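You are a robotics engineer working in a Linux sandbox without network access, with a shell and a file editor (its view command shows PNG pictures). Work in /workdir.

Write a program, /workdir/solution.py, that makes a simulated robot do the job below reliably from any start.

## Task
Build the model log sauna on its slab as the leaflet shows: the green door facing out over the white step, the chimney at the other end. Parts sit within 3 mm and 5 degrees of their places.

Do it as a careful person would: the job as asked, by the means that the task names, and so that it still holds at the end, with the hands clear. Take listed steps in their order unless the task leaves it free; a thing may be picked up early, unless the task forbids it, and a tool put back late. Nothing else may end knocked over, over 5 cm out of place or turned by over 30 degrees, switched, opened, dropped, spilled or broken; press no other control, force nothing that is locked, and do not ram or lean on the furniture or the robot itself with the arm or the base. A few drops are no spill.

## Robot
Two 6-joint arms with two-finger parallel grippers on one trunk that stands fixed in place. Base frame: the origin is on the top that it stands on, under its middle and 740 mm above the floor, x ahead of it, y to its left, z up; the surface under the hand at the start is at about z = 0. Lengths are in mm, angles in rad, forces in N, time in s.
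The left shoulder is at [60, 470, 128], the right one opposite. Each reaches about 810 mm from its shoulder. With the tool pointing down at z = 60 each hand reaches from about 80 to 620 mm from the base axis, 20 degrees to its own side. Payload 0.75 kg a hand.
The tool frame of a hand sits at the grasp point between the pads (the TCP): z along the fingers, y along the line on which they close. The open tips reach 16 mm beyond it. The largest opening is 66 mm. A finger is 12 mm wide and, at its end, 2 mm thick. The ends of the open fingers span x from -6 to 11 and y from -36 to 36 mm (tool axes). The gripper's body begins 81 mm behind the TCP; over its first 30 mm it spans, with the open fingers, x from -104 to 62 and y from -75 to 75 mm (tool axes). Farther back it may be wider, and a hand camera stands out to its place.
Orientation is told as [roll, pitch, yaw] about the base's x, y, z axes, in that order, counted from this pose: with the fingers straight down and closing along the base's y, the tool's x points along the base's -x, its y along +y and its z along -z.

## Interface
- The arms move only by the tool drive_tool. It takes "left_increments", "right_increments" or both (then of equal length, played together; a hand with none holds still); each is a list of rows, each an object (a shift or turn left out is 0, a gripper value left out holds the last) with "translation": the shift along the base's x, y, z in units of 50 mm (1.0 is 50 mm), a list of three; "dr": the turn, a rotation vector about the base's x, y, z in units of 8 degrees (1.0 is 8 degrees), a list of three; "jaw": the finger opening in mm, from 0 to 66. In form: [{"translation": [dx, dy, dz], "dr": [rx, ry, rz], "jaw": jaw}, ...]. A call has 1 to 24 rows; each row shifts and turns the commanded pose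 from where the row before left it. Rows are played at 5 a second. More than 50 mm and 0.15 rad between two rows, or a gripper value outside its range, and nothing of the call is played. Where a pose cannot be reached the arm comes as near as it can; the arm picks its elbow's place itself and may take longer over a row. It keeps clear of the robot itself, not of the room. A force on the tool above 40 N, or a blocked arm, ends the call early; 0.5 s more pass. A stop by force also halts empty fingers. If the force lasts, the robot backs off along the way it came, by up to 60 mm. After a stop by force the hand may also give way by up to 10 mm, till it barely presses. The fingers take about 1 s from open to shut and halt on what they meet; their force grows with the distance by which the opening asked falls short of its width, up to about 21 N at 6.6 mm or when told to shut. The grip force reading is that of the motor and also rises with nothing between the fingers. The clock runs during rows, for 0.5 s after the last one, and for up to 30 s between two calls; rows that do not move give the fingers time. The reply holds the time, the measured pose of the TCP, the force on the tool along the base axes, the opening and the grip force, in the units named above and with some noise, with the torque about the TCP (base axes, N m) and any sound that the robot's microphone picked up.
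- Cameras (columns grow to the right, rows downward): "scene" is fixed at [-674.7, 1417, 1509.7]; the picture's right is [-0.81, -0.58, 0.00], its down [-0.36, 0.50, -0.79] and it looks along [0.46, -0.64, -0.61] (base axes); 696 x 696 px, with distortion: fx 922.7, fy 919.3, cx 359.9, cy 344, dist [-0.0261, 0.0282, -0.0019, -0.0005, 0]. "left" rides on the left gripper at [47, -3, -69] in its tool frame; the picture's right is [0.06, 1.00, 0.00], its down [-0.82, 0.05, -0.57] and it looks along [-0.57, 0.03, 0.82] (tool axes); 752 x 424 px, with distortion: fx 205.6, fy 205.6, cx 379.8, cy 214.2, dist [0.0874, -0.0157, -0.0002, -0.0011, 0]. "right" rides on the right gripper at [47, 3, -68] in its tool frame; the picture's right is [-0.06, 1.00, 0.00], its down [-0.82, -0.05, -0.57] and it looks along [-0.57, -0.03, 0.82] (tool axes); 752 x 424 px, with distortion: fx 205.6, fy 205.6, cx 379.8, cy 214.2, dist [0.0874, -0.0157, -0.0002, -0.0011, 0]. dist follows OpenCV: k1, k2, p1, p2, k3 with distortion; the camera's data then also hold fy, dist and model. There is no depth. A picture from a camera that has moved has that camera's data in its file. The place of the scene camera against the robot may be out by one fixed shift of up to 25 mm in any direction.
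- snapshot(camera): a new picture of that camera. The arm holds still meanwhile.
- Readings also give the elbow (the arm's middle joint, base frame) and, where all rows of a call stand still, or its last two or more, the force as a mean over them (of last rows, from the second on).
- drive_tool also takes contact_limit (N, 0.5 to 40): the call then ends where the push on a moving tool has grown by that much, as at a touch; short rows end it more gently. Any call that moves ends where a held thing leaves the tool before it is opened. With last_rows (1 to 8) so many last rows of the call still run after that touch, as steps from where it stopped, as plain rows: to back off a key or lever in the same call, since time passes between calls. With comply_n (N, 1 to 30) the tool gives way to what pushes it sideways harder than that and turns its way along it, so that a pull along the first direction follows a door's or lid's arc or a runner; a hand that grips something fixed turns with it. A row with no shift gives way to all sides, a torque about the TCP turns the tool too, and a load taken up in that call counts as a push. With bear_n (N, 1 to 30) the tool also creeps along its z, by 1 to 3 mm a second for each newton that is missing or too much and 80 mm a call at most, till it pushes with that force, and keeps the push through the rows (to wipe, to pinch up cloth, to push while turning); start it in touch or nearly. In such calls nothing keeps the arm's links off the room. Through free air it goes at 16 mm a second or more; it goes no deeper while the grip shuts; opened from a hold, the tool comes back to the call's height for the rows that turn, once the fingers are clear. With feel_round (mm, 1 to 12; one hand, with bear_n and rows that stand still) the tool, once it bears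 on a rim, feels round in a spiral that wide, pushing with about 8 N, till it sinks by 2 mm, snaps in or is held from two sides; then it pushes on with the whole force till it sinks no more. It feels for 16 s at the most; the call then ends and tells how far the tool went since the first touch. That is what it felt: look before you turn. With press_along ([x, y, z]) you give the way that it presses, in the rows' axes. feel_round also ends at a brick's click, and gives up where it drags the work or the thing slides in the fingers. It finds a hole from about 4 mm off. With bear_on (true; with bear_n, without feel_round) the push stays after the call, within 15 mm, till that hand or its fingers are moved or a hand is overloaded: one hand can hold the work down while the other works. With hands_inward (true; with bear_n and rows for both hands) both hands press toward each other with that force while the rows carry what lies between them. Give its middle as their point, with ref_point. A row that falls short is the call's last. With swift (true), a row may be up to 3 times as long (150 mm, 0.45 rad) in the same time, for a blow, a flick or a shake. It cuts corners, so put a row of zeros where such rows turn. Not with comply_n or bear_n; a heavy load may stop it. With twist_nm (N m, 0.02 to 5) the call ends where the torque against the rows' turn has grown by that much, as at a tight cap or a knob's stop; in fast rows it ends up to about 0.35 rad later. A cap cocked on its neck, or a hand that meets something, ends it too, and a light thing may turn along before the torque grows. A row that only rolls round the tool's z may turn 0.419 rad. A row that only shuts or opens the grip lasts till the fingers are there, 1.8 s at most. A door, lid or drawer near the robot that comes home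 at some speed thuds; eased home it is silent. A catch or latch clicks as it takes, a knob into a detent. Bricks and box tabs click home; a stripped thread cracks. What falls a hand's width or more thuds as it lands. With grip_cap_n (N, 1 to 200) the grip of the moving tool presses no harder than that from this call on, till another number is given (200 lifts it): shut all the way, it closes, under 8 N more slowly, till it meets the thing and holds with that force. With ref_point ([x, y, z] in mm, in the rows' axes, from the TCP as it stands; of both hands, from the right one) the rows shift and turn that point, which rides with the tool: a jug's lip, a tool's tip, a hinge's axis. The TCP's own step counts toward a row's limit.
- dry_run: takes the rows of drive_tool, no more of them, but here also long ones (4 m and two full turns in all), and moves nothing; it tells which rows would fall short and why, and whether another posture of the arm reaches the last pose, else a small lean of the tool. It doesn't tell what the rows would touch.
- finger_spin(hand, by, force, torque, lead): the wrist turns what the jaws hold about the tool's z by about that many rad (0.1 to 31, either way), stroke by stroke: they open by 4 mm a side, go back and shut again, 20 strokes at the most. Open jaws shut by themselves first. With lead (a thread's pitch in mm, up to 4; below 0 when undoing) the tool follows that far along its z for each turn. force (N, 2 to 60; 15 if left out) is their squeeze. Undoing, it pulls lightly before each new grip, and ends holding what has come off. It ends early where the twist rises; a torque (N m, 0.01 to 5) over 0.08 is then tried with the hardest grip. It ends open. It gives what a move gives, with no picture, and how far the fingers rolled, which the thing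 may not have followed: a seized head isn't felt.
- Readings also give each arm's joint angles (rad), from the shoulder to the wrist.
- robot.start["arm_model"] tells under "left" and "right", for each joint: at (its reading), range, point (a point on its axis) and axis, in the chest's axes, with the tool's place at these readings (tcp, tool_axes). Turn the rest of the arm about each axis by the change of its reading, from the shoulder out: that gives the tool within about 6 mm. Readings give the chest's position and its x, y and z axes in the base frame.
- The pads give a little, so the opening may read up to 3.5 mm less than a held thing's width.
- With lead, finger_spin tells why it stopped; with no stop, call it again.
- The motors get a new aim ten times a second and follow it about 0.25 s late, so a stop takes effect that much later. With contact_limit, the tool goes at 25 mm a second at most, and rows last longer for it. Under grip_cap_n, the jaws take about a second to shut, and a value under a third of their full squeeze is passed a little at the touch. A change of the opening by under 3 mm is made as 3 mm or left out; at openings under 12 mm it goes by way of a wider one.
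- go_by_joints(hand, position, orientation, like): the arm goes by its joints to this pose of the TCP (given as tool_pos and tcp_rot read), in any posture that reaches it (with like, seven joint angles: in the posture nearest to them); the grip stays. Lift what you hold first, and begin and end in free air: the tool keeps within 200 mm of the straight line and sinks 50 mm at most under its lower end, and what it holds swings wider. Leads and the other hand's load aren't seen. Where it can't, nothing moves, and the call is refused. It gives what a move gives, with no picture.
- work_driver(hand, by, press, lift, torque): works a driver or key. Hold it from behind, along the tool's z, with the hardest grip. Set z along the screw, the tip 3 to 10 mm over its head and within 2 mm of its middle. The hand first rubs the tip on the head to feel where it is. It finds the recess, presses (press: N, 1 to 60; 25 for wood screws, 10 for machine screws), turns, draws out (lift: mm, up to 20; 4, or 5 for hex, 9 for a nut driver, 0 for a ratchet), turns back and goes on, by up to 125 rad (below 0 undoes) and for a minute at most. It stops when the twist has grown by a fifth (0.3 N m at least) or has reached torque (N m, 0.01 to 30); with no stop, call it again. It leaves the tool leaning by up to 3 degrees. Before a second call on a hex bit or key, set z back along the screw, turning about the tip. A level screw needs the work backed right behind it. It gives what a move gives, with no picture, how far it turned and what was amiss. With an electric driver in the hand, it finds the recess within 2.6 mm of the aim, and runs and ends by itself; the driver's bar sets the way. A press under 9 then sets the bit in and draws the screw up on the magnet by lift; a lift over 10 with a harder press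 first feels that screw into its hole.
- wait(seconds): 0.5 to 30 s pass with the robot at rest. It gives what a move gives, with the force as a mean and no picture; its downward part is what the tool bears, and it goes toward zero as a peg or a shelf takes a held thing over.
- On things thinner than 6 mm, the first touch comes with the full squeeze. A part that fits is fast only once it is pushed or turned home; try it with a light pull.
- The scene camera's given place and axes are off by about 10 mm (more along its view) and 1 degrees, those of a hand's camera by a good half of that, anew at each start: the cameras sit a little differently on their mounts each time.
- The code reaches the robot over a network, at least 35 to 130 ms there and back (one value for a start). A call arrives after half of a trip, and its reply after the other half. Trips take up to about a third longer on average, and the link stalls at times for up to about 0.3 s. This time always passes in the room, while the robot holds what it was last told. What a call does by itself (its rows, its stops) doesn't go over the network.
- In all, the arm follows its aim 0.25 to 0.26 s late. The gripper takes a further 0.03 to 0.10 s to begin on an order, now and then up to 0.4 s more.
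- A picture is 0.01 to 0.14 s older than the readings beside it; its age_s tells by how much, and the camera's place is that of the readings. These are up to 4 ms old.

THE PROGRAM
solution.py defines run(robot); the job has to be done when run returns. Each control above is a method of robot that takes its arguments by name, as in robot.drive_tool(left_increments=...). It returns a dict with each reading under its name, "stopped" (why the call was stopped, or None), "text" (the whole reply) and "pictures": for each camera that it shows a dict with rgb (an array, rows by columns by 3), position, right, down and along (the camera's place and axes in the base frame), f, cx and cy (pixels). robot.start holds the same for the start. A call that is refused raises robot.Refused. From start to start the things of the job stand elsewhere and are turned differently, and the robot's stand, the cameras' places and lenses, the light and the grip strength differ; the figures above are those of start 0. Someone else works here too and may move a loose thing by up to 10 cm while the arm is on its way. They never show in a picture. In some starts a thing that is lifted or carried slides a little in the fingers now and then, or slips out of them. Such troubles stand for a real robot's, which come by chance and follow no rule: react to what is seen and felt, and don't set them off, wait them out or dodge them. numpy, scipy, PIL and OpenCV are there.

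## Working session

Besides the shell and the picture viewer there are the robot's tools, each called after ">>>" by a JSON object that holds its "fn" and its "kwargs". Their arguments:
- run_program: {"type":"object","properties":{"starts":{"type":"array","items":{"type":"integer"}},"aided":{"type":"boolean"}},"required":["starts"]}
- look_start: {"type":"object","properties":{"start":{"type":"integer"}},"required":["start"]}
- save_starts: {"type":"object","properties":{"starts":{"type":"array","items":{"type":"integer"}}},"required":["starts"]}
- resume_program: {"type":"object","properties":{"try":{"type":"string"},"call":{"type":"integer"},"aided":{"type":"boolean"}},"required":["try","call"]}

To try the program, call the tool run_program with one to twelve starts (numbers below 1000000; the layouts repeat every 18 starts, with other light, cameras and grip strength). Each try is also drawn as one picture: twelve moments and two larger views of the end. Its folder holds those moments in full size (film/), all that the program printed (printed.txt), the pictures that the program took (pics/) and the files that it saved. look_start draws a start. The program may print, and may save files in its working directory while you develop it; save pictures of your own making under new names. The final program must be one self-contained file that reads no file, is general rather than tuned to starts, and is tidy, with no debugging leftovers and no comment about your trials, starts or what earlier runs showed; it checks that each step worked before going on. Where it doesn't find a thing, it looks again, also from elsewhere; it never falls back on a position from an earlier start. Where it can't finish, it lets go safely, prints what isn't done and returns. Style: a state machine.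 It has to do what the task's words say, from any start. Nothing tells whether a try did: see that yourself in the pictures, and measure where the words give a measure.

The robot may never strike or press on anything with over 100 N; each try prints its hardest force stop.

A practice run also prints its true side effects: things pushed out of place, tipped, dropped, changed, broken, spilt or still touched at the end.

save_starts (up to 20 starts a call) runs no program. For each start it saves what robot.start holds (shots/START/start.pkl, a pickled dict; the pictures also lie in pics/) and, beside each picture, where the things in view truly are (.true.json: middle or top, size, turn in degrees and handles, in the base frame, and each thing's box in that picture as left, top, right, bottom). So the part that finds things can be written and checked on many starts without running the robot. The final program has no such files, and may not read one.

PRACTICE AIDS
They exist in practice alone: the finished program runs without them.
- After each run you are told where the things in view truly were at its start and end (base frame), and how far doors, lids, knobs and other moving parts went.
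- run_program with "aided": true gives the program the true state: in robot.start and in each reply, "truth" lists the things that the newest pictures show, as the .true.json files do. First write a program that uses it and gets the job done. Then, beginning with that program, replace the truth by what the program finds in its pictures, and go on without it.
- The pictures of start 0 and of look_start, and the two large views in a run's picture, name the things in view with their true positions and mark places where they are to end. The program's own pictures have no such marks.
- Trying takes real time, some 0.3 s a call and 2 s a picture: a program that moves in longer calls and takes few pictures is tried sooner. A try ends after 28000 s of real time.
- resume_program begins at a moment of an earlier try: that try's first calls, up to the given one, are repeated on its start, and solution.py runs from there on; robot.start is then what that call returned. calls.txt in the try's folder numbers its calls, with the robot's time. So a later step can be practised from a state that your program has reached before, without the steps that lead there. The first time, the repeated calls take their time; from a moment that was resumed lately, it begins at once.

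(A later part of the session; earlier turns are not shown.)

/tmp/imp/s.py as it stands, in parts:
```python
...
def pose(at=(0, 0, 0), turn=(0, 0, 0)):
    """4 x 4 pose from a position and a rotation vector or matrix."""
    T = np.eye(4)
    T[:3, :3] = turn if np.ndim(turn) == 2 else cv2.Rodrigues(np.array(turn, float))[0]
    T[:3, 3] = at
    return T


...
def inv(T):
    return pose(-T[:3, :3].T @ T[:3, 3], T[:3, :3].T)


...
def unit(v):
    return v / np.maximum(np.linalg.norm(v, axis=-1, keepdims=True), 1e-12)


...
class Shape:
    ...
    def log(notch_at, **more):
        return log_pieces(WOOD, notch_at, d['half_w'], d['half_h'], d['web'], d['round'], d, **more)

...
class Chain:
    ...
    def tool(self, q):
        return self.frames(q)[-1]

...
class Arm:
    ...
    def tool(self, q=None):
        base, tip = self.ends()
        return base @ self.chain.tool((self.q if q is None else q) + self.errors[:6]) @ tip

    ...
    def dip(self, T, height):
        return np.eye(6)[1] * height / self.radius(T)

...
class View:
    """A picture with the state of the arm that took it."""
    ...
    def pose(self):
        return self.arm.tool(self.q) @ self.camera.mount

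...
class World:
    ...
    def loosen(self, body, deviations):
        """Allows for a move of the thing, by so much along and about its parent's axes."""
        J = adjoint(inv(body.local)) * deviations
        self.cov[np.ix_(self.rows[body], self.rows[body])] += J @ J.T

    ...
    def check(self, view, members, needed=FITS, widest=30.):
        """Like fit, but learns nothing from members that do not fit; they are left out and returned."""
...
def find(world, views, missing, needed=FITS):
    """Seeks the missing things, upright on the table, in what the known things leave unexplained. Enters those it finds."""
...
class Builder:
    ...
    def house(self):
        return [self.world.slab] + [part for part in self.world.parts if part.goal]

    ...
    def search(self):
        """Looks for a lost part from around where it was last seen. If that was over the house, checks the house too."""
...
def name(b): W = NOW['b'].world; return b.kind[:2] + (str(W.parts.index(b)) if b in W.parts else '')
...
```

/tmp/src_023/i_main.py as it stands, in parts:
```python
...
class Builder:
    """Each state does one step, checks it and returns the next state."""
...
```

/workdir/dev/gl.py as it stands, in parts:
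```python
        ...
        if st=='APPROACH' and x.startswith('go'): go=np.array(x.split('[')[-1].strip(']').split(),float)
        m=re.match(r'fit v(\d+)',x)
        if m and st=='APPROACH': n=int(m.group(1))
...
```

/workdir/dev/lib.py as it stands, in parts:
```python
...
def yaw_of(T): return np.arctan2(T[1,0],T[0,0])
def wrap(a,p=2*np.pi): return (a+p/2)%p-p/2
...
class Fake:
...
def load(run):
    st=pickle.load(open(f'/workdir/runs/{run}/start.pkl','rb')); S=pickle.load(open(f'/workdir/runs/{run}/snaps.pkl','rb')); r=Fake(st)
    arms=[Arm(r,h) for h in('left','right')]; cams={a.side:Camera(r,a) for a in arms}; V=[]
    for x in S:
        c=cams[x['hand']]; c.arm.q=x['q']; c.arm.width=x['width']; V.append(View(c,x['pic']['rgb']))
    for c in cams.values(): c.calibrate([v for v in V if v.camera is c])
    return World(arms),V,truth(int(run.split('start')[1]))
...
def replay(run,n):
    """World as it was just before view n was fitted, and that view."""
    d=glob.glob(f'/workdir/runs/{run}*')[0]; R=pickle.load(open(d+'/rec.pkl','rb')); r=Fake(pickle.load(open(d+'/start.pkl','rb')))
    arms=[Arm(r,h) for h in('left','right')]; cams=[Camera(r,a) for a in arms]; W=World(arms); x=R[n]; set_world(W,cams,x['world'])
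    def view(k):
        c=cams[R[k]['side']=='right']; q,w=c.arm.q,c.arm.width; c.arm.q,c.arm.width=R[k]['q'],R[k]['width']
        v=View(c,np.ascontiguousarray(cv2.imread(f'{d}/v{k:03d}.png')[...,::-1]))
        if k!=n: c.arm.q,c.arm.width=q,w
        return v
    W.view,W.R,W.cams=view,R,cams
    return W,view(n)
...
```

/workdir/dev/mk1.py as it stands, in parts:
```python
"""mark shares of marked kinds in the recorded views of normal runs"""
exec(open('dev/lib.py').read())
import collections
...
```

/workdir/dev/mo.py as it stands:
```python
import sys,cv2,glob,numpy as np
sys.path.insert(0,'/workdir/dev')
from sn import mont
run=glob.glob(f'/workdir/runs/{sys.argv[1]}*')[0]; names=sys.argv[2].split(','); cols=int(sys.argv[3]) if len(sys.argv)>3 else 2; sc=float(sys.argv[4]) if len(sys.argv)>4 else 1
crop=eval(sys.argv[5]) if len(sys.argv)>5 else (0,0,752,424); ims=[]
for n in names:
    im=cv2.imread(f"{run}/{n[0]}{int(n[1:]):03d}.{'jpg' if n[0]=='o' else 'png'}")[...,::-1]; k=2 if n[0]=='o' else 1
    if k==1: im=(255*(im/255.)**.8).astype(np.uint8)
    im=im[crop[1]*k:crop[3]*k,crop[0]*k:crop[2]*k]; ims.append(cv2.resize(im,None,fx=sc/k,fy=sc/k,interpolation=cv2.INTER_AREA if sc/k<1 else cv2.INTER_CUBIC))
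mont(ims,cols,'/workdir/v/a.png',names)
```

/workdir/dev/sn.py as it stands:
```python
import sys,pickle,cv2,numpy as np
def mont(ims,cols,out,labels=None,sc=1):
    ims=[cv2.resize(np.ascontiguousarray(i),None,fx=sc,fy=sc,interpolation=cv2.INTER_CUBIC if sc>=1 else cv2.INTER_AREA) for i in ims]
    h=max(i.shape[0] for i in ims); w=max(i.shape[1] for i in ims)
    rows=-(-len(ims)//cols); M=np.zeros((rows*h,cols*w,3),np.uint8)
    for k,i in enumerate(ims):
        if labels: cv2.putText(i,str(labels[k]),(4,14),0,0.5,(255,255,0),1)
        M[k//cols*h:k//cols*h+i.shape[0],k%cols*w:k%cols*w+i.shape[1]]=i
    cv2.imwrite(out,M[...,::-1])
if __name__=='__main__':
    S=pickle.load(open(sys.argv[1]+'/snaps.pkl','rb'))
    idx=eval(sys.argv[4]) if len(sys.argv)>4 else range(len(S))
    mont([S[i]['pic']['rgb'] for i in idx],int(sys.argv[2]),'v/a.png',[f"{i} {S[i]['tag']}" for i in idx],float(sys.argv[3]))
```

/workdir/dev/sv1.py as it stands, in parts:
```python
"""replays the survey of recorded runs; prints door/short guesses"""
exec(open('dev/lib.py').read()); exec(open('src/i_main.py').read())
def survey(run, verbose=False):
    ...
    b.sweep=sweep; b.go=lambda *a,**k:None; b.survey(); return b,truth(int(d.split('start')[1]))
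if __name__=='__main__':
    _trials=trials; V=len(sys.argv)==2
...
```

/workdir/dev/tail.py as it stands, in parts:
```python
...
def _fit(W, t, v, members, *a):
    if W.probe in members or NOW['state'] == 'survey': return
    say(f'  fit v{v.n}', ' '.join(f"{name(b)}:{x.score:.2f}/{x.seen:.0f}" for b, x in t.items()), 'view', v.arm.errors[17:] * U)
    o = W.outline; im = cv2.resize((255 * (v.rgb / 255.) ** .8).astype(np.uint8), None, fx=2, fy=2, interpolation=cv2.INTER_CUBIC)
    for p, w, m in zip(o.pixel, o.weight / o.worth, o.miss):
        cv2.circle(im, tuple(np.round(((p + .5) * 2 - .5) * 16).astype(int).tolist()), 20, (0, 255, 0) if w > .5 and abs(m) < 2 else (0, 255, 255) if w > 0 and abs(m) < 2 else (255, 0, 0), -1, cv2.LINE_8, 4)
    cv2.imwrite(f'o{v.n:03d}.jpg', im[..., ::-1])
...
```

```bash
cd /workdir; dev/L 023_start222 480 680 200 | head -60; echo ======; dev/L 023_start225 0 460 200 | head -90
```

```text
[ 481  837.9]   load True in hand [-0.5  0.  -1.4  0.3 -0.   0.1] to seat  w 19.1
[ 481  837.9] CARRY
[ 482  841.0] ALIGN
[ 484  842.0]   load True in hand [-0.5  0.  -1.4  0.4 -0.   0.1] to seat [ 1.3  1.6 47.3  0.6  1.8  0. ] w 19.1
[ 496  852.4]   load True in hand [-0.6  0.  -1.3  0.2 -0.1  0.2] to seat [ 0.1 -0.2 14.5  0.3 -1.1  0.2] w 19.1
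[ 496  852.4] SEAT
[ 498  856.0] RELEASE
[ 499  858.1]   jaws 38 38.0
[ 500  859.5] VERIFY
[ 509  879.4]   LOCATE ch14 2 False 
[ 509  879.4]   FORGET ch14 [267.9  62.5 144.1]
[ 509  879.4] CHOOSE
[ 509  879.4] SEARCH
[ 514  896.6] NOTE left hand out of reach, approached as far as the arm can: row 1 (row 1: joint 5 at its end (1 is at the shoulder); short by 4.0 mm and 0.017 rad)
[ 523  912.8]   LOCATE ch14 3 False 
[ 536  964.1]   LOCATE ch14 32 False 
[ 550 1022.1]   LOCATE ch14 2 False 
[ 550 1022.1] RUMMAGE
[ 615 1170.9]   LOCATE ch14 2 False 
[ 615 1170.9] INSPECT
[ 631 1242.5]   LOCATE ch14 20 False 
[ 631 1242.5] INSPECT
[ 650 1331.5]   LOCATE ch14 14 False 
[ 650 1331.5] INSPECT
[ 662 1381.5] NOTE right hand out of reach, approached as far as the arm can: row 1 (row 1: joint 5 at its end (1 is at the shoulder); short by 4.0 mm and 0.017 rad)
[ 664 1382.6]   LOCATE ch14 3 False 
[ 664 1382.6] INSPECT
[ 664 1382.6] CHOOSE
[ 664 1382.6] RUMMAGE
[ 676 1444.0] NOTE heard: thud
======
[   0    0.0] SURVEY
[  66  131.2] RUMMAGE
[ 132  304.1]   FORGET be12 [459.7 259.5   8.7]
[ 132  304.1]   FORGET lo2 [ 107.7 -124.4   11.3]
[ 132  304.1]   FORGET do6 [312.7 401.7  10.5]
[ 132  304.1]   FORGET ch14 [505.2 179.8  -0.4]
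[ 132  304.1]   FORGET ga11 [390.  334.6   1. ]
[ 132  304.1]   FORGET do7 [ 649.7 -444.    12. ]
[ 132  304.1]   LOCATE do7 1 False 
[ 132  304.1]   LOCATE be12 1 False 
[ 132  304.1] INSPECT
[ 145  360.3]   LOCATE do7 40 False 
[ 145  360.3]   LOCATE be12 0 False 
[ 145  360.3] INSPECT
[ 158  421.1]   LOCATE do7 11 True (array([226.5, 362.5,  11.7]), 'z axis', array([-0., -0., 10.]))
[ 158  421.1]   LOCATE be12 1 False 
[ 158  421.1] INSPECT
[ 171  480.1]   LOCATE be12 1 False 
[ 171  480.1] INSPECT
[ 184  523.0]   FORGET lo3 [330.1 140.3  10.6]
[ 184  523.0]   FORGET ch14 [505.2 183.5  -0. ]
[ 184  523.0]   LOCATE lo3 10 True (array([ 107.1, -125.5,   11.7]), 'z axis', array([ 0.,  0., 10.]))
[ 184  523.0]   LOCATE be12 1 False 
[ 184  523.0]   LOCATE ch14 14 True (array([524.1, 192.3,  -0. ]), 'z axis', array([-0.,  0., 10.]))
[ 184  523.0] INSPECT
[ 184  523.0] CHOOSE
[ 184  523.0] JOB lo1 right cost 0.3 lean 0 at [0.  0.  0.5] from [ 331.5 -141.4   11.5] to goal [55.  8. 30.]
[ 184  523.0] APPROACH
[ 188  563.4] GRIP
[ 191  567.4]   jaws 0 18.9
[ 191  567.4] LIFT
[ 194  570.0]   load True in hand [-0.4  0.1  0.8 -0.  -0.   0.3] to seat  w 18.9
[ 194  570.0] CARRY
[ 195  572.6] ALIGN
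[ 197  573.7]   load True in hand [-0.3  0.1  0.8 -0.  -0.1  0.2] to seat [-2.1 -3.2 42.6 -2.1  1.8 -0.3] w 18.9
[ 202  578.3]   load True in hand [-0.3  0.1  1.3  0.  -0.5  0.2] to seat [ 0.2  0.3 10.2  0.  -0.6  0.1] w 18.9
[ 202  578.3] SEAT
[ 204  580.8] RELEASE
[ 205  582.9]   jaws 38 37.8
[ 206  584.3] VERIFY
[ 208  585.4]   seated True [-0.1 -0.2  0.8  0.  -0.4  0.1]
[ 208  585.4] CHOOSE
[ 208  585.4] JOB lo5 left cost 0.6 lean 0 at [0.  0.  0.5] from [281.2 208.8  11.7] to goal [-55.   8.  30.]
[ 208  585.4] APPROACH
[ 214  611.3]   FORGET lo5 [281.2 208.8  11.7]
[ 214  611.3] SEARCH
[ 226  638.1]   FORGET lo2 [244.5 259.1  11.5]
[ 226  638.1]   FORGET ga11 [392.1 344.5   0. ]
[ 226  638.1]   FORGET do7 [226.5 362.3  11.7]
[ 226  638.1]   LOCATE lo2 15 False 
[ 226  638.1]   LOCATE lo5 15 False 
[ 226  638.1]   LOCATE do7 21 False 
[ 226  638.1]   LOCATE ga11 7 True (array([382.2, 358.9,  -0. ]), 'z axis', array([ 0.,  0., 10.]))
[ 226  638.1]   LOCATE be12 0 False 
[ 238  696.5]   FORGET do6 [318.3 402.3  11.7]
[ 238  696.5]   FORGET ga11 [382.2 358.9  -0. ]
[ 238  696.5]   LOCATE lo2 7 True (array([291.9, 191.2,  11.8]), 'z axis', array([  0.6, -10. ,   0.4]))
[ 238  696.5]   LOCATE lo5 11 False 
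[ 238  696.5]   LOCATE do6 11 False 
[ 238  696.5]   LOCATE do7 11 False 
[ 238  696.5]   LOCATE ga11 6 False 
[ 238  696.5]   LOCATE be12 0 False 
[ 250  753.7]   FORGET lo2 [291.9 191.2  11.8]
[ 250  753.7]   LOCATE lo2 19 False 
[ 250  753.7]   LOCATE lo5 19 False 
[ 250  753.7]   LOCATE do6 42 True (array([311. , 417.9,  11.7]), 'z axis', array([ 0., -0., 10.]))
[ 250  753.7]   LOCATE do7 31 False 
[ 250  753.7]   LOCATE ga11 6 True (array([384.5, 358.3,  -4.8]), 'z axis', array([ 0.5,  0.3, 10. ]))
[ 250  753.7]   LOCATE be12 0 False 
[ 250  753.7] RUMMAGE
[ 313  908.0]   FORGET ch14 [524.1 191.7  -0. ]
[ 313  908.0]   FORGET do6 [311.  418.   11.7]
[ 313  908.0]   LOCATE lo5 2 False 
[ 313  908.0]   LOCATE do7 1 False 
[ 313  908.0]   LOCATE ch14 1 False 
[ 313  908.0] INSPECT
[ 326  966.0]   LOCATE lo5 7 False 
[ 326  966.0]   LOCATE do7 10 False 
[ 326  966.0]   LOCATE ch14 1 False 
[ 326  966.0] INSPECT
[ 339 1018.4]   LOCATE lo5 6 False 
[ 339 1018.4]   LOCATE do7 10 False 
[ 339 1018.4]   LOCATE ch14 0 False 
[ 339 1018.4] INSPECT
[ 351 1086.5] NOTE right hand out of reach, approached as far as the arm can: row 5 (row 5: joint 1, 5 at its end (1 is at the shoulder); short by 16.0 mm and 0.052 rad)
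[ 353 1087.6]   LOCATE lo5 15 False 
[ 353 1087.6]   LOCATE do7 20 False 
[ 353 1087.6]   LOCATE ch14 12 False 
[ 353 1087.6] INSPECT
[ 354 1118.5] NOTE right hand out of reach, approached as far as the arm can: row 1 (row 1: joint 1, 5 at its end (1 is at the shoulder); short by 19.0 mm and 0.07 rad)
```

```bash
cd /workdir; export OMP_NUM_THREADS=1 OPENBLAS_NUM_THREADS=1; awk -F'[][ ]+' '$2==66' runs/023_start225/log.txt | cut -c1-150; python dev/mo.py 023_start225 v0,v1,v2,v3,v4,v5,v6,v7,v8,v9,v10,v11 3 0.7; cp v/a.png v/s225.png; grep -v "glide\|settle" runs/023_start222/log.txt | awk -F'[][ ]+' '$2>=484 && $2<=509' | cut -c1-220
```

```text
[  66  131.2]     sl (array([337.4, -12.2,  -0.1]), array([ -0. ,   0. , -87.7]))
[  66  131.2]     le MISSING
[  66  131.2]     lo0 (array([ 248.5, -199.9,   11.7]), array([-0. ,  0. , -2.7]))
[  66  131.2]     lo1 (array([ 331. , -141.5,   12.4]), array([-0. , -0.1, -3.8]))
[  66  131.2]     lo2 (array([ 107.6, -124.4,   11.3]), array([ 0. ,  0.4, 19.8]))
[  66  131.2]     lo3 (array([326. , 142.7,  11.2]), array([-0. ,  0.1, 17.2]))
[  66  131.2]     lo4 (array([ 119.4, -617.7,   11.4]), array([0. , 0. , 0.3]))
[  66  131.2]     lo5 MISSING
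[  66  131.2]     do6 (array([312.4, 401.3,  10.5]), array([ -0.2,  -0. , -80.2]))
[  66  131.2]     do7 (array([ 645.4, -449.1,   11.6]), array([   0. ,    0. , -173.8]))
[  66  131.2]     sh8 (array([ 328.4, -455.1,   11.8]), array([-0., -0., 77.]))
[  66  131.2]     sh9 (array([ 211.5, -376.1,   11.6]), array([  0. ,   0. , -35.1]))
[  66  131.2]     ga10 (array([ 440.4, -380.8,   -0.5]), array([ -0. ,   0.1, -82.6]))
[  66  131.2]     ga11 (array([379.5, 342.7,   0.7]), array([-0. , -0.1, 86. ]))
[  66  131.2]     be12 (array([459.4, 259.4,   8.6]), array([ -0. ,   0. , -89.4]))
[  66  131.2]     ro13 (array([ 643. , -356.5,    0.6]), array([   0. ,   -0. , -175.9]))
[  66  131.2]     ch14 (array([509. , 173.7,   0. ]), array([-0. ,  0. , -9.9]))
[  66  131.2]     [ 0.6 -0.  -0.9 -1.2  0.  -1.3] [-7.3 -6.6  0.4]
[  66  131.2]     [-0.4  0.   0.5  2.1 -0.2  0. ] [1.5 0.7 0.7]
[  66  131.2] RUMMAGE
[ 484  842.0]   fit v102 sl:0.25/0 lo0:0.00/0 lo1:0.00/0 lo2:0.00/0 lo3:0.00/0 lo4:0.00/0 lo5:0.00/0 sh8:0.00/0 sh9:0.00/0 ga11:0.00/0 be12:0.00/0 ro13:0.68/140 ch14:0.99/64 view [ 0.   0.1  0.1 -0.  -0.   0. ]
[ 484  842.0]   load True in hand [-0.5  0.  -1.4  0.4 -0.   0.1] to seat [ 1.3  1.6 47.3  0.6  1.8  0. ] w 19.1
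[ 496  852.4]   fit v103 sl:0.23/0 lo0:0.00/0 lo1:0.00/0 lo2:0.00/0 lo3:0.00/0 lo4:0.00/0 lo5:0.00/0 sh8:0.00/0 sh9:0.00/0 ga11:0.00/0 be12:0.00/0 ro13:0.66/159 ch14:0.98/64 view [-0.   0.1  0.1 -0.1  0.   0. ]
[ 496  852.4]   load True in hand [-0.6  0.  -1.3  0.2 -0.1  0.2] to seat [ 0.1 -0.2 14.5  0.3 -1.1  0.2] w 19.1
[ 496  852.4] SEAT
[ 497  855.3]   lower 14.5 [ 2.6 -0.  12.  -0.1 -1.   0.2]
[ 498  856.0]   lower 3 [ 4.6  0.1 10.6 -0.5 -1.3  0.2]
[ 498  856.0] RELEASE
[ 499  858.1]   jaws 38 38.0
[ 500  859.5] VERIFY
[ 502  860.5]   fit v104 sl:0.15/0 lo0:0.00/0 lo1:0.00/0 lo2:0.00/0 lo3:0.00/0 lo4:0.00/0 lo5:0.00/0 sh8:0.00/0 sh9:0.00/0 ga11:0.00/0 be12:0.00/0 ro13:0.34/157 ch14:0.14/46 view [-0.7  0.4 -0.  -0.  -0.1 -0. ]
[ 504  871.0]   go left [295.  139.8 317. ] [ 2.5 -4.8 -1.1  0.9  2.5 -0.5]
[ 507  878.3]   go left [190.6  89.6 317. ] [ 1.1 -5.6  3.4  0.5 -0.  -0.4]
[ 509  879.4]   fit v105 sl:0.86/37 lo0:1.00/0 lo1:1.00/6 lo2:0.94/11 lo3:1.00/3 lo4:1.00/6 lo5:0.77/5 do6:0.00/0 do7:0.00/0 sh8:0.43/4 sh9:0.50/2 ga10:0.00/0 ga11:0.00/0 be12:0.00/0 ro13:0.67/190 view [-0.1 -0.1  0.1  0
[ 509  879.4]   fit v106 sl:0.66/20 lo0:0.00/0 lo1:0.00/0 lo2:0.00/0 lo3:0.00/0 lo4:0.00/0 lo5:0.00/0 do6:0.00/0 do7:0.00/0 sh8:0.00/0 sh9:0.00/0 ga10:0.00/0 ga11:0.00/0 be12:0.00/0 ro13:0.49/172 view [ 0.   0.1  0.2 -0.
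[ 509  879.4]   fit v104 sl:0.06/0 lo0:0.00/0 lo1:0.00/0 lo2:0.00/0 lo3:0.00/0 lo4:0.00/0 lo5:0.00/0 sh8:0.00/0 sh9:0.00/0 ga11:0.00/0 be12:0.00/0 ro13:0.39/190 view [-0.2  0.4  0.1 -0.  -0.  -0. ]
[ 509  879.4]   fit v105 sl:0.87/37 lo0:1.00/0 lo1:1.00/6 lo2:0.93/11 lo3:1.00/3 lo4:1.00/6 lo5:0.88/4 do6:0.00/0 do7:0.00/0 sh8:0.43/4 sh9:0.50/2 ga10:0.00/0 ga11:0.00/0 be12:0.00/0 ro13:0.68/182 ch14:0.70/31 view [-0.1
[ 509  879.4]   fit v106 sl:0.66/19 lo0:0.00/0 lo1:0.00/0 lo2:0.00/0 lo3:0.00/0 lo4:0.00/0 lo5:0.00/0 do6:0.00/0 do7:0.00/0 sh8:0.00/0 sh9:0.00/0 ga10:0.00/0 ga11:0.00/0 be12:0.00/0 ro13:0.46/161 ch14:0.24/34 view [-0.  
[ 509  879.4]   fit v104 sl:0.24/0 lo0:0.00/0 lo1:0.00/0 lo2:0.00/0 lo3:0.00/0 lo4:0.00/0 lo5:0.00/0 sh8:0.00/0 sh9:0.00/0 ga11:0.00/0 be12:0.00/0 ro13:0.39/155 ch14:0.29/45 view [-0.3  0.3  0.  -0.1 -0.1 -0. ]
[ 509  879.4]   fit v105 sl:0.86/37 lo0:1.00/0 lo1:1.00/6 lo2:0.93/11 lo3:1.00/3 lo4:1.00/6 lo5:0.89/5 do6:0.00/0 do7:0.00/0 sh8:0.43/4 sh9:0.50/2 ga10:0.00/0 ga11:0.00/0 be12:0.00/0 ro13:0.66/180 ch14:0.68/32 view [-0.1
[ 509  879.4]   fit v106 sl:0.66/17 lo0:0.00/0 lo1:0.00/0 lo2:0.00/0 lo3:0.00/0 lo4:0.00/0 lo5:0.00/0 do6:0.00/0 do7:0.00/0 sh8:0.00/0 sh9:0.00/0 ga10:0.00/0 ga11:0.00/0 be12:0.00/0 ro13:0.47/161 ch14:0.29/37 view [-0.  
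[ 509  879.4]   fit v104 sl:0.16/0 lo0:0.00/0 lo1:0.00/0 lo2:0.00/0 lo3:0.00/0 lo4:0.00/0 lo5:0.00/0 sh8:0.00/0 sh9:0.00/0 ga11:0.00/0 be12:0.00/0 ro13:0.35/158 ch14:-0.12/48 view [-0.5  0.4 -0.  -0.  -0.1 -0. ]
[ 509  879.4]   LOCATE ch14 2 False 
[ 509  879.4]   FORGET ch14 [267.9  62.5 144.1]
[ 509  879.4] CHOOSE
[ 509  879.4] SEARCH
```

View /workdir/v/s225.png

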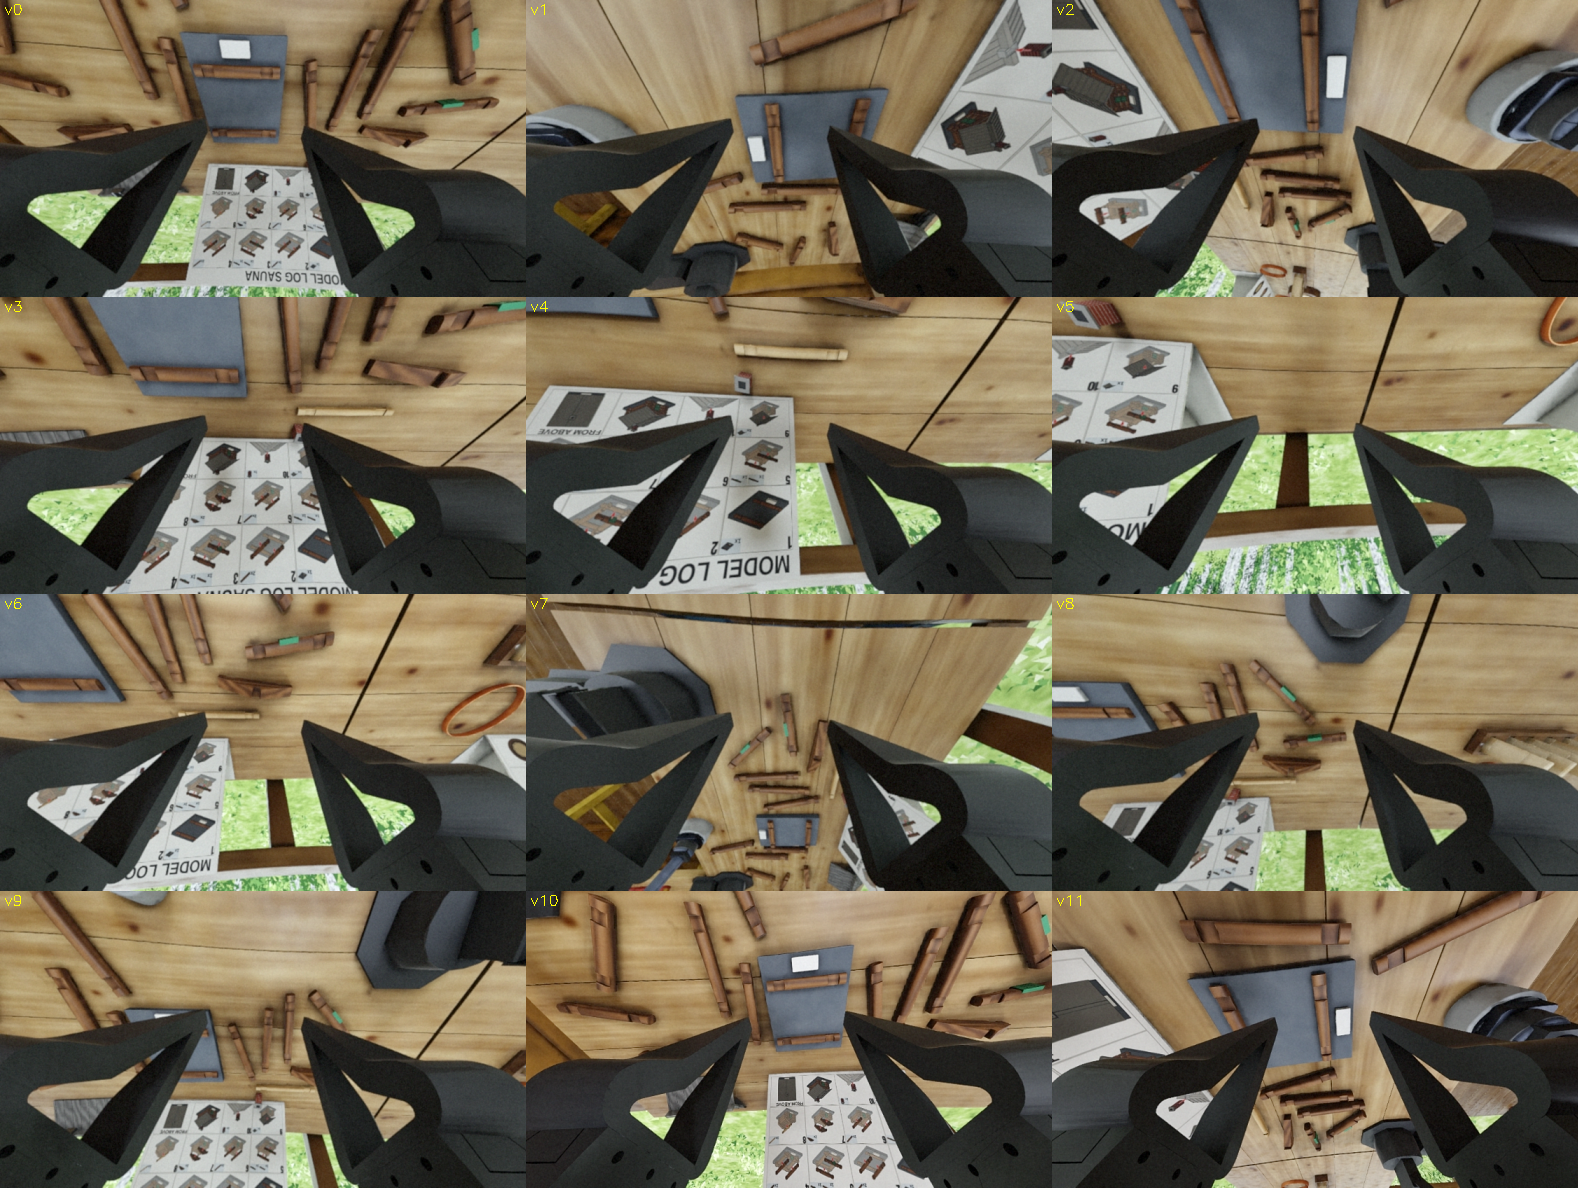

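```bash
cd /workdir; export OMP_NUM_THREADS=1 OPENBLAS_NUM_THREADS=1; cat > dev/sv2.py <<'E'
"""slab stage of the survey, with prints"""
exec(open('dev/lib.py').read()); exec(open('src/i_main.py').read())
def setup(run):
    d=glob.glob(f'/workdir/runs/{run}*')[0]; R=pickle.load(open(d+'/rec.pkl','rb')); b=Builder(Fake(pickle.load(open(d+'/start.pkl','rb')))); V=[]
    for k in range(20):
        arm=b.arms[R[k]['side']=='right']; arm.q,arm.width=R[k]['q'],R[k]['width']; V.append(View(b.cameras[arm],np.ascontiguousarray(cv2.imread(f'{d}/v{k:03d}.png')[...,::-1])))
    for c,M in zip(b.cameras.values(),R[25]['world']['mounts']): c.mount=M
    return b,V,R
if __name__=='__main__':
    b,V,R=setup(sys.argv[1]); W=b.world
    _trials=trials
    def trials(world,views,kind,T):
        for tally,fitted in _trials(world,views,kind,T):
            print('   ',kind,T[:2,3],round(np.degrees(yaw_of(T))),'->',fitted[:2,3],round(np.degrees(yaw_of(fitted))),f'score {tally.score:.2f} mark {tally.mark:.2f} seen {tally.seen:.0f}')
            yield tally,fitted
    for k,v in enumerate(V):
        if W.slab.local is None: print('view',k); find(W,[v],[W.slab],0.8)
    print(W.slab.pose()[:3,3])
    f=W.fit
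    def fit(v,m,*a):
        t=f(v,m,*a); print('  fit',V.index(v),[f'{x.score:.2f}/{x.seen:.0f}' for x in t.values()],np.degrees(v.arm.errors[:6]).round(1),v.arm.errors[6:9].round(1)); return t
    W.fit=fit
    for v in V: W.check(v,[W.slab],0.7,40)
E
time python dev/sv2.py 023_start225; python dev/mo.py 023_start222 o102,o103,v104,v105,v106,v107 3 0.7
```

```text
view 0
    slab [315.   0.] -85 -> [339.08  -2.86] -86 score 0.98 mark 1.00 seen 201
    slab [315.   0.] 5 -> [310.48  -2.07] 3 score 0.32 mark 0.75 seen 202
    slab [315.   0.] 95 -> [331.48   2.45] 94 score 0.74 mark 0.43 seen 212
    slab [315.   0.] -175 -> [315.14   4.81] -176 score -0.11 mark 0.02 seen 202
    slab [625. -55.] -90 -> [621.33 -52.53] -89 score 0.02 mark 0.13 seen 114
    slab [625. -55.] 0 -> [620.64 -53.4 ] 0 score 0.09 mark 0.12 seen 111
    slab [625. -55.] 90 -> [623.88 -52.89] 91 score 0.22 mark 0.10 seen 97
    slab [625. -55.] 180 -> [625.74 -53.91] 180 score 0.33 mark 0.27 seen 110
    slab [662.5 157.5] 5 -> [662.17 158.47] 4 score 0.30 mark 0.59 seen 85
    slab [662.5 157.5] 95 -> [662.84 157.18] 94 score 0.28 mark 0.73 seen 92
    slab [662.5 157.5] -175 -> [663.03 154.75] -175 score 0.27 mark 0.32 seen 90
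    slab [662.5 157.5] -85 -> [661.98 159.06] -86 score 0.29 mark 0.31 seen 97
[344.49  -3.64  -0.  ]
  fit 0 ['0.27/183'] [ 0.5 -0.2 -0.2 -0.7 -0.4  0.2] [-1.9  0.2  0.1]
  fit 1 ['0.35/200'] [ 0.6 -0.2 -0.  -1.6 -0.9 -0.7] [-2.9  0.6  0.2]
  fit 2 ['0.13/238'] [ 0.4 -0.2 -0.2 -0.6 -0.3 -0.1] [-1.6  0.1  0.1]
  fit 3 ['0.23/148'] [ 0.3 -0.2 -0.2 -1.2 -0.3 -2.2] [-2.3  0.3  0.2]
  fit 4 ['0.42/71'] [ 0.5 -0.1 -0.2 -0.3 -1.3  1.8] [-1.9  1.3 -0. ]
  fit 5 ['0.00/0'] [ 0.3 -0.2 -0.2 -0.2 -0.3  0.2] [-1.4  0.2  0.2]
  fit 6 ['0.37/139'] [ 0.5 -0.2 -0.3 -0.3 -0.   1.1] [-1.2 -0.2  0.3]
  fit 7 ['0.49/86'] [ 0.2 -0.2 -0.2  0.2  0.1  0.3] [-0.8 -0.1  0.3]
  fit 8 ['0.21/141'] [ 0.4 -0.1 -0.3  0.  -0.3  0.9] [-1.1  0.3  0.2]
  fit 9 ['0.33/64'] [ 0.1 -0.2 -0.2 -0.  -0.  -1.3] [-1.2  0.2  0.1]
  fit 10 ['0.99/179'] [-0.1  0.1  0.   1.5 -0.4 -0.5] [ 1.3  1.5 -0. ]
  fit 11 ['0.83/240'] [-0.3  0.1  0.   2.2 -0.8 -0.3] [1.7 0.1 0.1]
  fit 12 ['0.99/271'] [-0.4  0.1  0.1  2.1 -0.4 -0.7] [1.9 1.2 0.5]
  fit 13 ['1.00/119'] [-0.2  0.1  0.2  2.1 -0.4  0.1] [2.1 1.3 0.4]
  fit 14 ['0.94/76'] [-0.2 -0.   0.3  2.1 -0.2  0.2] [2.3 1.6 0.2]
  fit 15 ['0.00/0'] [-0.2 -0.   0.3  2.1 -0.2  0.2] [2.3 1.6 0.2]
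  fit 16 ['0.96/167'] [-0.2 -0.1  0.4  2.1 -0.2  0.1] [2.4 1.8 0.3]
  fit 17 ['0.91/81'] [-0.3 -0.1  0.5  2.2 -0.2  0. ] [2.4 1.8 0.4]
  fit 18 ['0.97/124'] [-0.3 -0.1  0.5  2.2 -0.2 -0. ] [2.4 1.9 0.3]
  fit 19 ['0.78/63'] [-0.3 -0.1  0.5  2.1 -0.2  0. ] [2.4 1.9 0.3]
real	0m9.777s
user	0m8.406s
sys	0m0.424s
```

View /workdir/v/a.png

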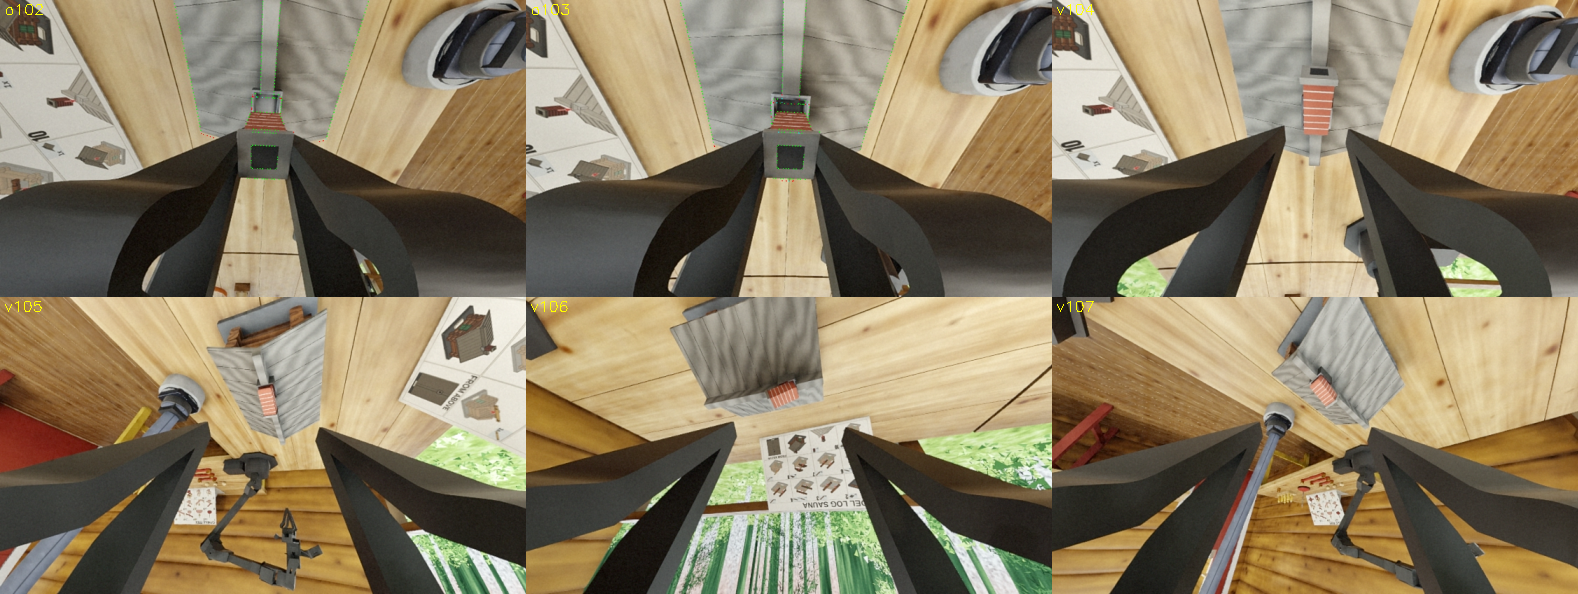

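```bash
cd /workdir; python - <<'E'
import glob,re,numpy as np,collections
H=collections.defaultdict(list); house=[]
for d in sorted(glob.glob('runs/01[69]*')+glob.glob('runs/02[23]*')):
    kind=None; state=''; last=None; built={'sl'}; name=None; goal=False; n=0
    for l in open(d+'/log.txt'):
        t=l.split('] ',1)[-1].strip()
        m=re.search(r'JOB (\w+) .* to (\w+)',l)
        if m: name=m.group(1); kind=name[:2]; goal=m.group(2)=='goal'
        if re.fullmatch('[A-Z_]+',t):
            if state=='SEAT' and goal and last: H[kind].append((last[2],round(float(np.hypot(*last[:2])),1),t[:3],d[-3:]))
            state=t
        if t.startswith('lower'): last=[float(x) for x in re.findall(r'-?[\d.]+',t.split('[')[1])]
        if 'seated True' in t: built.add(name)
        if t.startswith('fit') and state in('ALIGN','LIFT','APPROACH') and '023_start220' not in d and '225' not in d:
            x=[(float(s),int(c)) for b,s,c in re.findall(r'(\w+):(-?[\d.]+)/(\d+)',t) if b in built]
            N=sum(c for s,c in x)
            if N>40: house.append((round(sum(s*c for s,c in x)/N,2),N,state,kind,d[-3:],t.split()[1]))
for k,x in H.items():
    z=np.array([a[0] for a in x]); print(k,len(x),np.percentile(z,[10,50,75,90]).round(1),sorted(x)[::-1][:14] if k in('ch','be','ro') else '')
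print(len(house),sorted(house)[:24])
E
dev/L 023_start222 664 970 160 | grep -v "^.*INSPECT" | head -40
```

```text
lo 315 [0.5 1.4 4.7 6.3] 
sh 120 [0.4 1.3 4.  5.2] 
do 89 [0.4 1.1 2.6 4.3] 
ga 65 [0.  0.6 1.  1.8] 
be 35 [1.3 2.1 3.3 5. ] [(7.7, 0.5, 'REL', '197'), (5.9, 1.6, 'REL', '226'), (5.4, 3.0, 'REL', '202'), (5.1, 1.0, 'REL', '197'), (4.9, 2.1, 'REL', '185'), (4.8, 2.1, 'REL', '228'), (4.7, 1.6, 'REL', '184'), (4.4, 1.6, 'REL', '102'), (3.3, 1.3, 'REL', '107'), (3.3, 1.2, 'REL', '226'), (3.2, 0.3, 'REL', '200'), (2.9, 1.9, 'REL', '210'), (2.9, 0.8, 'REL', '214'), (2.9, 0.8, 'REL', '197')]
ro 39 [0.5 2.  6.1 6.4] [(9.2, 2.2, 'ALI', '184'), (7.4, 3.4, 'REL', '184'), (7.3, 4.3, 'REL', '184'), (6.4, 3.5, 'REL', '184'), (6.4, 1.9, 'REL', '184'), (6.3, 4.5, 'REL', '184'), (6.3, 2.7, 'REL', '184'), (6.3, 2.6, 'REL', '184'), (6.2, 2.9, 'REL', '184'), (6.1, 4.0, 'REL', '184'), (6.1, 2.2, 'REL', '184'), (5.2, 4.0, 'REL', '184'), (5.1, 2.7, 'REL', '206'), (5.0, 3.2, 'REL', '195')]
ch 27 [-0.6  0.1  8.6  9.6] [(11.0, 2.6, 'REL', '187'), (10.6, 4.6, 'REL', '222'), (10.0, 2.4, 'REL', '221'), (9.4, 1.9, 'REL', '210'), (8.9, 1.6, 'REL', '214'), (8.7, 1.6, 'REL', '224'), (8.6, 1.8, 'REL', '198'), (8.5, 2.8, 'REL', '185'), (0.7, 1.4, 'REL', '200'), (0.6, 2.4, 'REL', '227'), (0.4, 1.6, 'REL', '226'), (0.3, 0.4, 'REL', '231'), (0.1, 1.5, 'REL', '230'), (0.1, 1.4, 'REL', '206')]
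1862 [(0.34, 70, 'LIFT', 'lo', '198', 'v46'), (0.35, 232, 'LIFT', 'be', '197', 'v103'), (0.42, 138, 'ALIGN', 'lo', '181', 'v74'), (0.43, 43, 'LIFT', 'lo', '109', 'v46'), (0.43, 96, 'APPROACH', 'lo', '200', 'v52'), (0.45, 103, 'LIFT', 'lo', '227', 'v69'), (0.45, 103, 'LIFT', 'lo', '227', 'v69'), (0.45, 103, 'LIFT', 'lo', '227', 'v69'), (0.45, 103, 'LIFT', 'lo', '227', 'v69'), (0.45, 103, 'LIFT', 'lo', '227', 'v69'), (0.46, 69, 'LIFT', 'sh', '211', 'v79'), (0.46, 69, 'LIFT', 'sh', '211', 'v79'), (0.46, 240, 'ALIGN', 'be', '197', 'v104'), (0.47, 132, 'ALIGN', 'lo', '193', 'v50'), (0.48, 52, 'LIFT', 'lo', '198', 'v41'), (0.48, 59, 'ALIGN', 'sh', '111', 'v51'), (0.48, 82, 'LIFT', 'sh', '111', 'v55'), (0.48, 82, 'LIFT', 'sh', '111', 'v55'), (0.48, 86, 'ALIGN', 'sh', '111', 'v52'), (0.48, 101, 'ALIGN', 'lo', '197', 'v68'), (0.48, 106, 'ALIGN', 'lo', '100', 'v100'), (0.48, 120, 'ALIGN', 'sh', '211', 'v72'), (0.48, 120, 'ALIGN', 'sh', '211', 'v72'), (0.48, 133, 'ALIGN', 'lo', '193', 'v50')]
[ 664 1382.6]   LOCATE ch14 3 False 
[ 664 1382.6] CHOOSE
[ 664 1382.6] RUMMAGE
[ 676 1444.0] NOTE heard: thud
[ 728 1542.3]   LOCATE ch14 2 False 
[ 749 1650.8]   LOCATE ch14 8 False 
[ 770 1739.2]   LOCATE ch14 27 True (array([ -38.8, -666. ,    0. ]), 'z axis', array([ 0.,  0., 10.]))
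[ 770 1739.2] CHOOSE
[ 770 1739.2] RUMMAGE
[ 837 1912.2] CHOOSE
[ 837 1912.2] RUMMAGE
[ 901 2052.7] CHOOSE
[ 901 2052.7] RUMMAGE
[ 967 2205.6] CHOOSE
[ 967 2205.6] FINISH
[ 969 2216.8] END lo0 [ 0.2  0.6 -0.1] [322.7  10.1  77.7]
[ 969 2216.8] END lo1 [-0.2  0.1  0. ] [212.3   9.3  53.9]
[ 969 2216.8] END lo2 [-0.1 -0.1  0.2] [322.4   9.4  30. ]
[ 969 2216.8] END lo3 [-0.1  0.1 -0.1] [212.4   9.4  77.8]
[ 969 2216.8] END lo4 [-0.3  0.   0.2] [212.2   9.3  30.1]
[ 969 2216.8] END lo5 [-0.7 -0.  -0.1] [321.8   9.4  53.8]
[ 969 2216.8] END do6 [-0.   0.1  0.3] [267.6 -60.6  42.2]
[ 969 2216.8] END do7 [-0.6  0.4  0.1] [267.1 -60.2  66. ]
[ 969 2216.8] END sh8 [-0.1 -0.1  0.2] [267.3  79.3  42. ]
[ 969 2216.8] END sh9 [-0.   0.3  0.1] [267.4  79.7  65.9]
[ 969 2216.8] END ga10 [ 0.7  0.5 -0.1] [268.3 -60.1  78.1]
[ 969 2216.8] END ga11 [-0.   0.7  0.1] [267.4  80.1  78.2]
[ 969 2216.8] END be12 [0.3 0.3 0.1] [267.8   9.7 126. ]
[ 969 2216.8] END ro13 [ 0.8  0.6 -0. ] [268.3  10.   89.4]
```

```bash
cd /workdir; export OMP_NUM_THREADS=1 OPENBLAS_NUM_THREADS=1; cat > dev/ch1.py <<'E'
exec(open('dev/lib.py').read())
import re
rows=[]
for d in sorted(glob.glob('runs/01[69]*')+glob.glob('runs/02[23]*')):
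    L=open(d+'/log.txt').read().split('\n'); j=[i for i,l in enumerate(L) if 'JOB ch14' in l and 'to goal' in l]
    if not j: continue
    s=next((i for i in range(j[0],len(L)) if L[i].endswith('SEAT')),None)
    if s is None: continue
    n=int(re.search(r'fit v(\d+)',[l for l in L[j[0]:s] if ' fit v' in l][-1]).group(1)); low=[l.split('lower')[1] for l in L[s+1:s+3] if 'lower' in l]
    try: W,v=replay(d[5:],n)
    except Exception as ex: continue
    ch,ro=W.parts[14],W.parts[13]
    if ch.parent is not v.arm: continue
    W.loosen(ch,np.r_[1.5,.5,1.5,np.radians([1,2,.7])]); t=W.fit(v,[W.slab,ro,ch])
    sock=ro.pose()@pose((0,51.8,67.2)); T=v.arm.tool(); q=v.arm.q
    D=inv(sock)@ch.pose(); h=D[2,3]; v.arm.q=q+v.arm.dip(T,h); D2=inv(sock)@ch.pose(); v.arm.q=q
    ax=unit(np.r_[T[:2,0],0]); ay=unit(np.r_[T[:2,1],0]); off=sock[:3,:3]@D2[:3,3]
    z=float(re.findall(r'-?[\d.]+',low[-1].split('[')[1])[2])
    rad=unit(np.r_[T[:2,3]-v.arm.chain.shoulder[:2],0])
    rows.append((z,f"{d[-3:]} {v.arm.side[0]} end {z:5.1f} h {h:.1f} at rim tool-x {off@ax:5.1f} tool-y {off@ay:5.1f} radial {off@rad:5.1f} tilt {np.degrees(np.arccos(D2[2,2])):.1f} yaw {np.degrees(wrap(yaw_of(D2),np.pi/2)):.1f} lean {np.degrees(np.arcsin(T[2,0])):.0f} x.ridge {ax@sock[:3,1]:.1f} x.rad {ax@rad:.1f} ro {t[ro].score:.2f} mark {t[ro].mark:.2f}"))
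for r in sorted(rows): print(r[1])
E
python dev/ch1.py; python dev/mo.py 023_start222 v102,v103,o103 3 3 "(320,90,440,230)"
```

```text
185 l end  -0.8 h 3.6 at rim tool-x   0.2 tool-y  -0.2 radial   0.3 tilt 1.0 yaw -0.3 lean 39 x.ridge -0.0 x.rad 0.8 ro 0.89 mark 0.69
202 l end  -0.6 h 3.4 at rim tool-x  -0.6 tool-y   0.3 radial  -0.6 tilt 1.2 yaw 0.4 lean 31 x.ridge -0.0 x.rad 0.8 ro 0.98 mark 0.00
204 l end  -0.6 h 3.5 at rim tool-x  -0.2 tool-y   0.7 radial   0.5 tilt 1.6 yaw 0.0 lean -13 x.ridge -0.0 x.rad 0.5 ro 0.80 mark 0.53
229 l end  -0.6 h 2.0 at rim tool-x  -0.4 tool-y  -0.8 radial  -0.1 tilt 1.0 yaw 0.3 lean -44 x.ridge -0.0 x.rad -0.9 ro 0.88 mark 0.83
223 l end  -0.5 h 3.7 at rim tool-x   0.3 tool-y  -0.5 radial   0.5 tilt 1.6 yaw -0.1 lean 31 x.ridge -0.0 x.rad 0.8 ro 0.98 mark 0.00
197 l end  -0.3 h 2.8 at rim tool-x   0.8 tool-y  -0.1 radial  -0.2 tilt 0.8 yaw 0.0 lean 7 x.ridge 1.0 x.rad -0.4 ro 0.83 mark 0.46
222 l end  -0.3 h 5.6 at rim tool-x  -0.2 tool-y  -0.7 radial  -0.7 tilt 1.4 yaw 0.2 lean -13 x.ridge -0.0 x.rad 0.5 ro 0.80 mark 0.51
190 l end  -0.2 h 2.8 at rim tool-x   0.6 tool-y  -0.1 radial   0.1 tilt 0.8 yaw 0.4 lean 9 x.ridge -1.0 x.rad 0.4 ro 0.86 mark 0.73
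111 l end  -0.1 h 4.1 at rim tool-x   0.2 tool-y  -0.8 radial  -0.5 tilt 1.1 yaw -0.3 lean -38 x.ridge 0.0 x.rad -0.9 ro 0.89 mark 0.78
189 l end   0.0 h 2.8 at rim tool-x  -0.4 tool-y   0.8 radial   0.7 tilt 0.6 yaw 0.6 lean -30 x.ridge -0.0 x.rad -0.8 ro 0.88 mark 0.85
195 l end  -0.0 h 3.6 at rim tool-x   1.1 tool-y   0.6 radial   0.7 tilt 0.6 yaw 0.3 lean 7 x.ridge -1.0 x.rad 0.9 ro 0.88 mark 0.77
201 l end  -0.0 h 3.8 at rim tool-x  -0.6 tool-y  -0.3 radial   0.3 tilt 1.2 yaw 0.4 lean -39 x.ridge 0.0 x.rad -0.9 ro 0.91 mark 0.86
228 r end   0.0 h 2.3 at rim tool-x  -0.1 tool-y  -0.4 radial  -0.3 tilt 0.6 yaw -0.1 lean 16 x.ridge -0.0 x.rad 0.9 ro 0.87 mark 0.81
206 l end   0.1 h 4.3 at rim tool-x  -0.1 tool-y   0.2 radial  -0.2 tilt 1.3 yaw 0.1 lean 23 x.ridge 0.0 x.rad 0.9 ro 0.93 mark 0.72
230 l end   0.1 h 3.4 at rim tool-x  -0.1 tool-y  -0.6 radial  -0.2 tilt 1.1 yaw -0.1 lean -23 x.ridge 0.0 x.rad -0.8 ro 0.83 mark 0.63
231 l end   0.3 h 3.3 at rim tool-x  -0.7 tool-y   0.5 radial  -0.9 tilt 0.5 yaw 0.6 lean 9 x.ridge -1.0 x.rad 0.9 ro 0.94 mark 0.95
226 l end   0.4 h 4.5 at rim tool-x  -0.5 tool-y   0.2 radial  -0.5 tilt 0.6 yaw 0.3 lean 9 x.ridge 0.0 x.rad 0.9 ro 0.91 mark 0.87
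227 l end   0.6 h 5.6 at rim tool-x   0.0 tool-y   0.2 radial  -0.1 tilt 1.5 yaw -0.2 lean 24 x.ridge -0.0 x.rad 0.9 ro 0.94 mark 1.00
200 l end   0.7 h 3.7 at rim tool-x  -0.6 tool-y   0.4 radial  -0.7 tilt 0.9 yaw 0.1 lean 31 x.ridge -0.0 x.rad 0.9 ro 0.96 mark 0.00
198 l end   8.6 h 3.2 at rim tool-x   0.1 tool-y  -0.3 radial   0.3 tilt 0.4 yaw -0.1 lean 31 x.ridge -0.0 x.rad 0.8 ro 0.99 mark 0.00
224 l end   8.7 h 2.3 at rim tool-x   0.6 tool-y   0.6 radial   0.3 tilt 0.5 yaw -0.4 lean 23 x.ridge -0.0 x.rad 0.9 ro 0.89 mark 0.00
214 l end   8.9 h 3.2 at rim tool-x  -0.4 tool-y  -0.1 radial  -0.3 tilt 0.5 yaw 0.0 lean 31 x.ridge -0.0 x.rad 0.8 ro 0.98 mark 0.00
210 r end   9.4 h 3.2 at rim tool-x  -0.1 tool-y  -0.3 radial  -0.2 tilt 0.5 yaw -0.2 lean 17 x.ridge 0.0 x.rad 0.9 ro 0.92 mark 0.82
221 l end  10.0 h 3.4 at rim tool-x   0.6 tool-y  -0.3 radial   0.7 tilt 1.1 yaw -0.0 lean 40 x.ridge -0.0 x.rad 0.8 ro 0.87 mark 0.42
187 l end  11.0 h 5.2 at rim tool-x  -1.0 tool-y  -0.9 radial  -0.3 tilt 0.8 yaw 0.5 lean 32 x.ridge 0.0 x.rad 0.8 ro 0.98 mark 0.00
```

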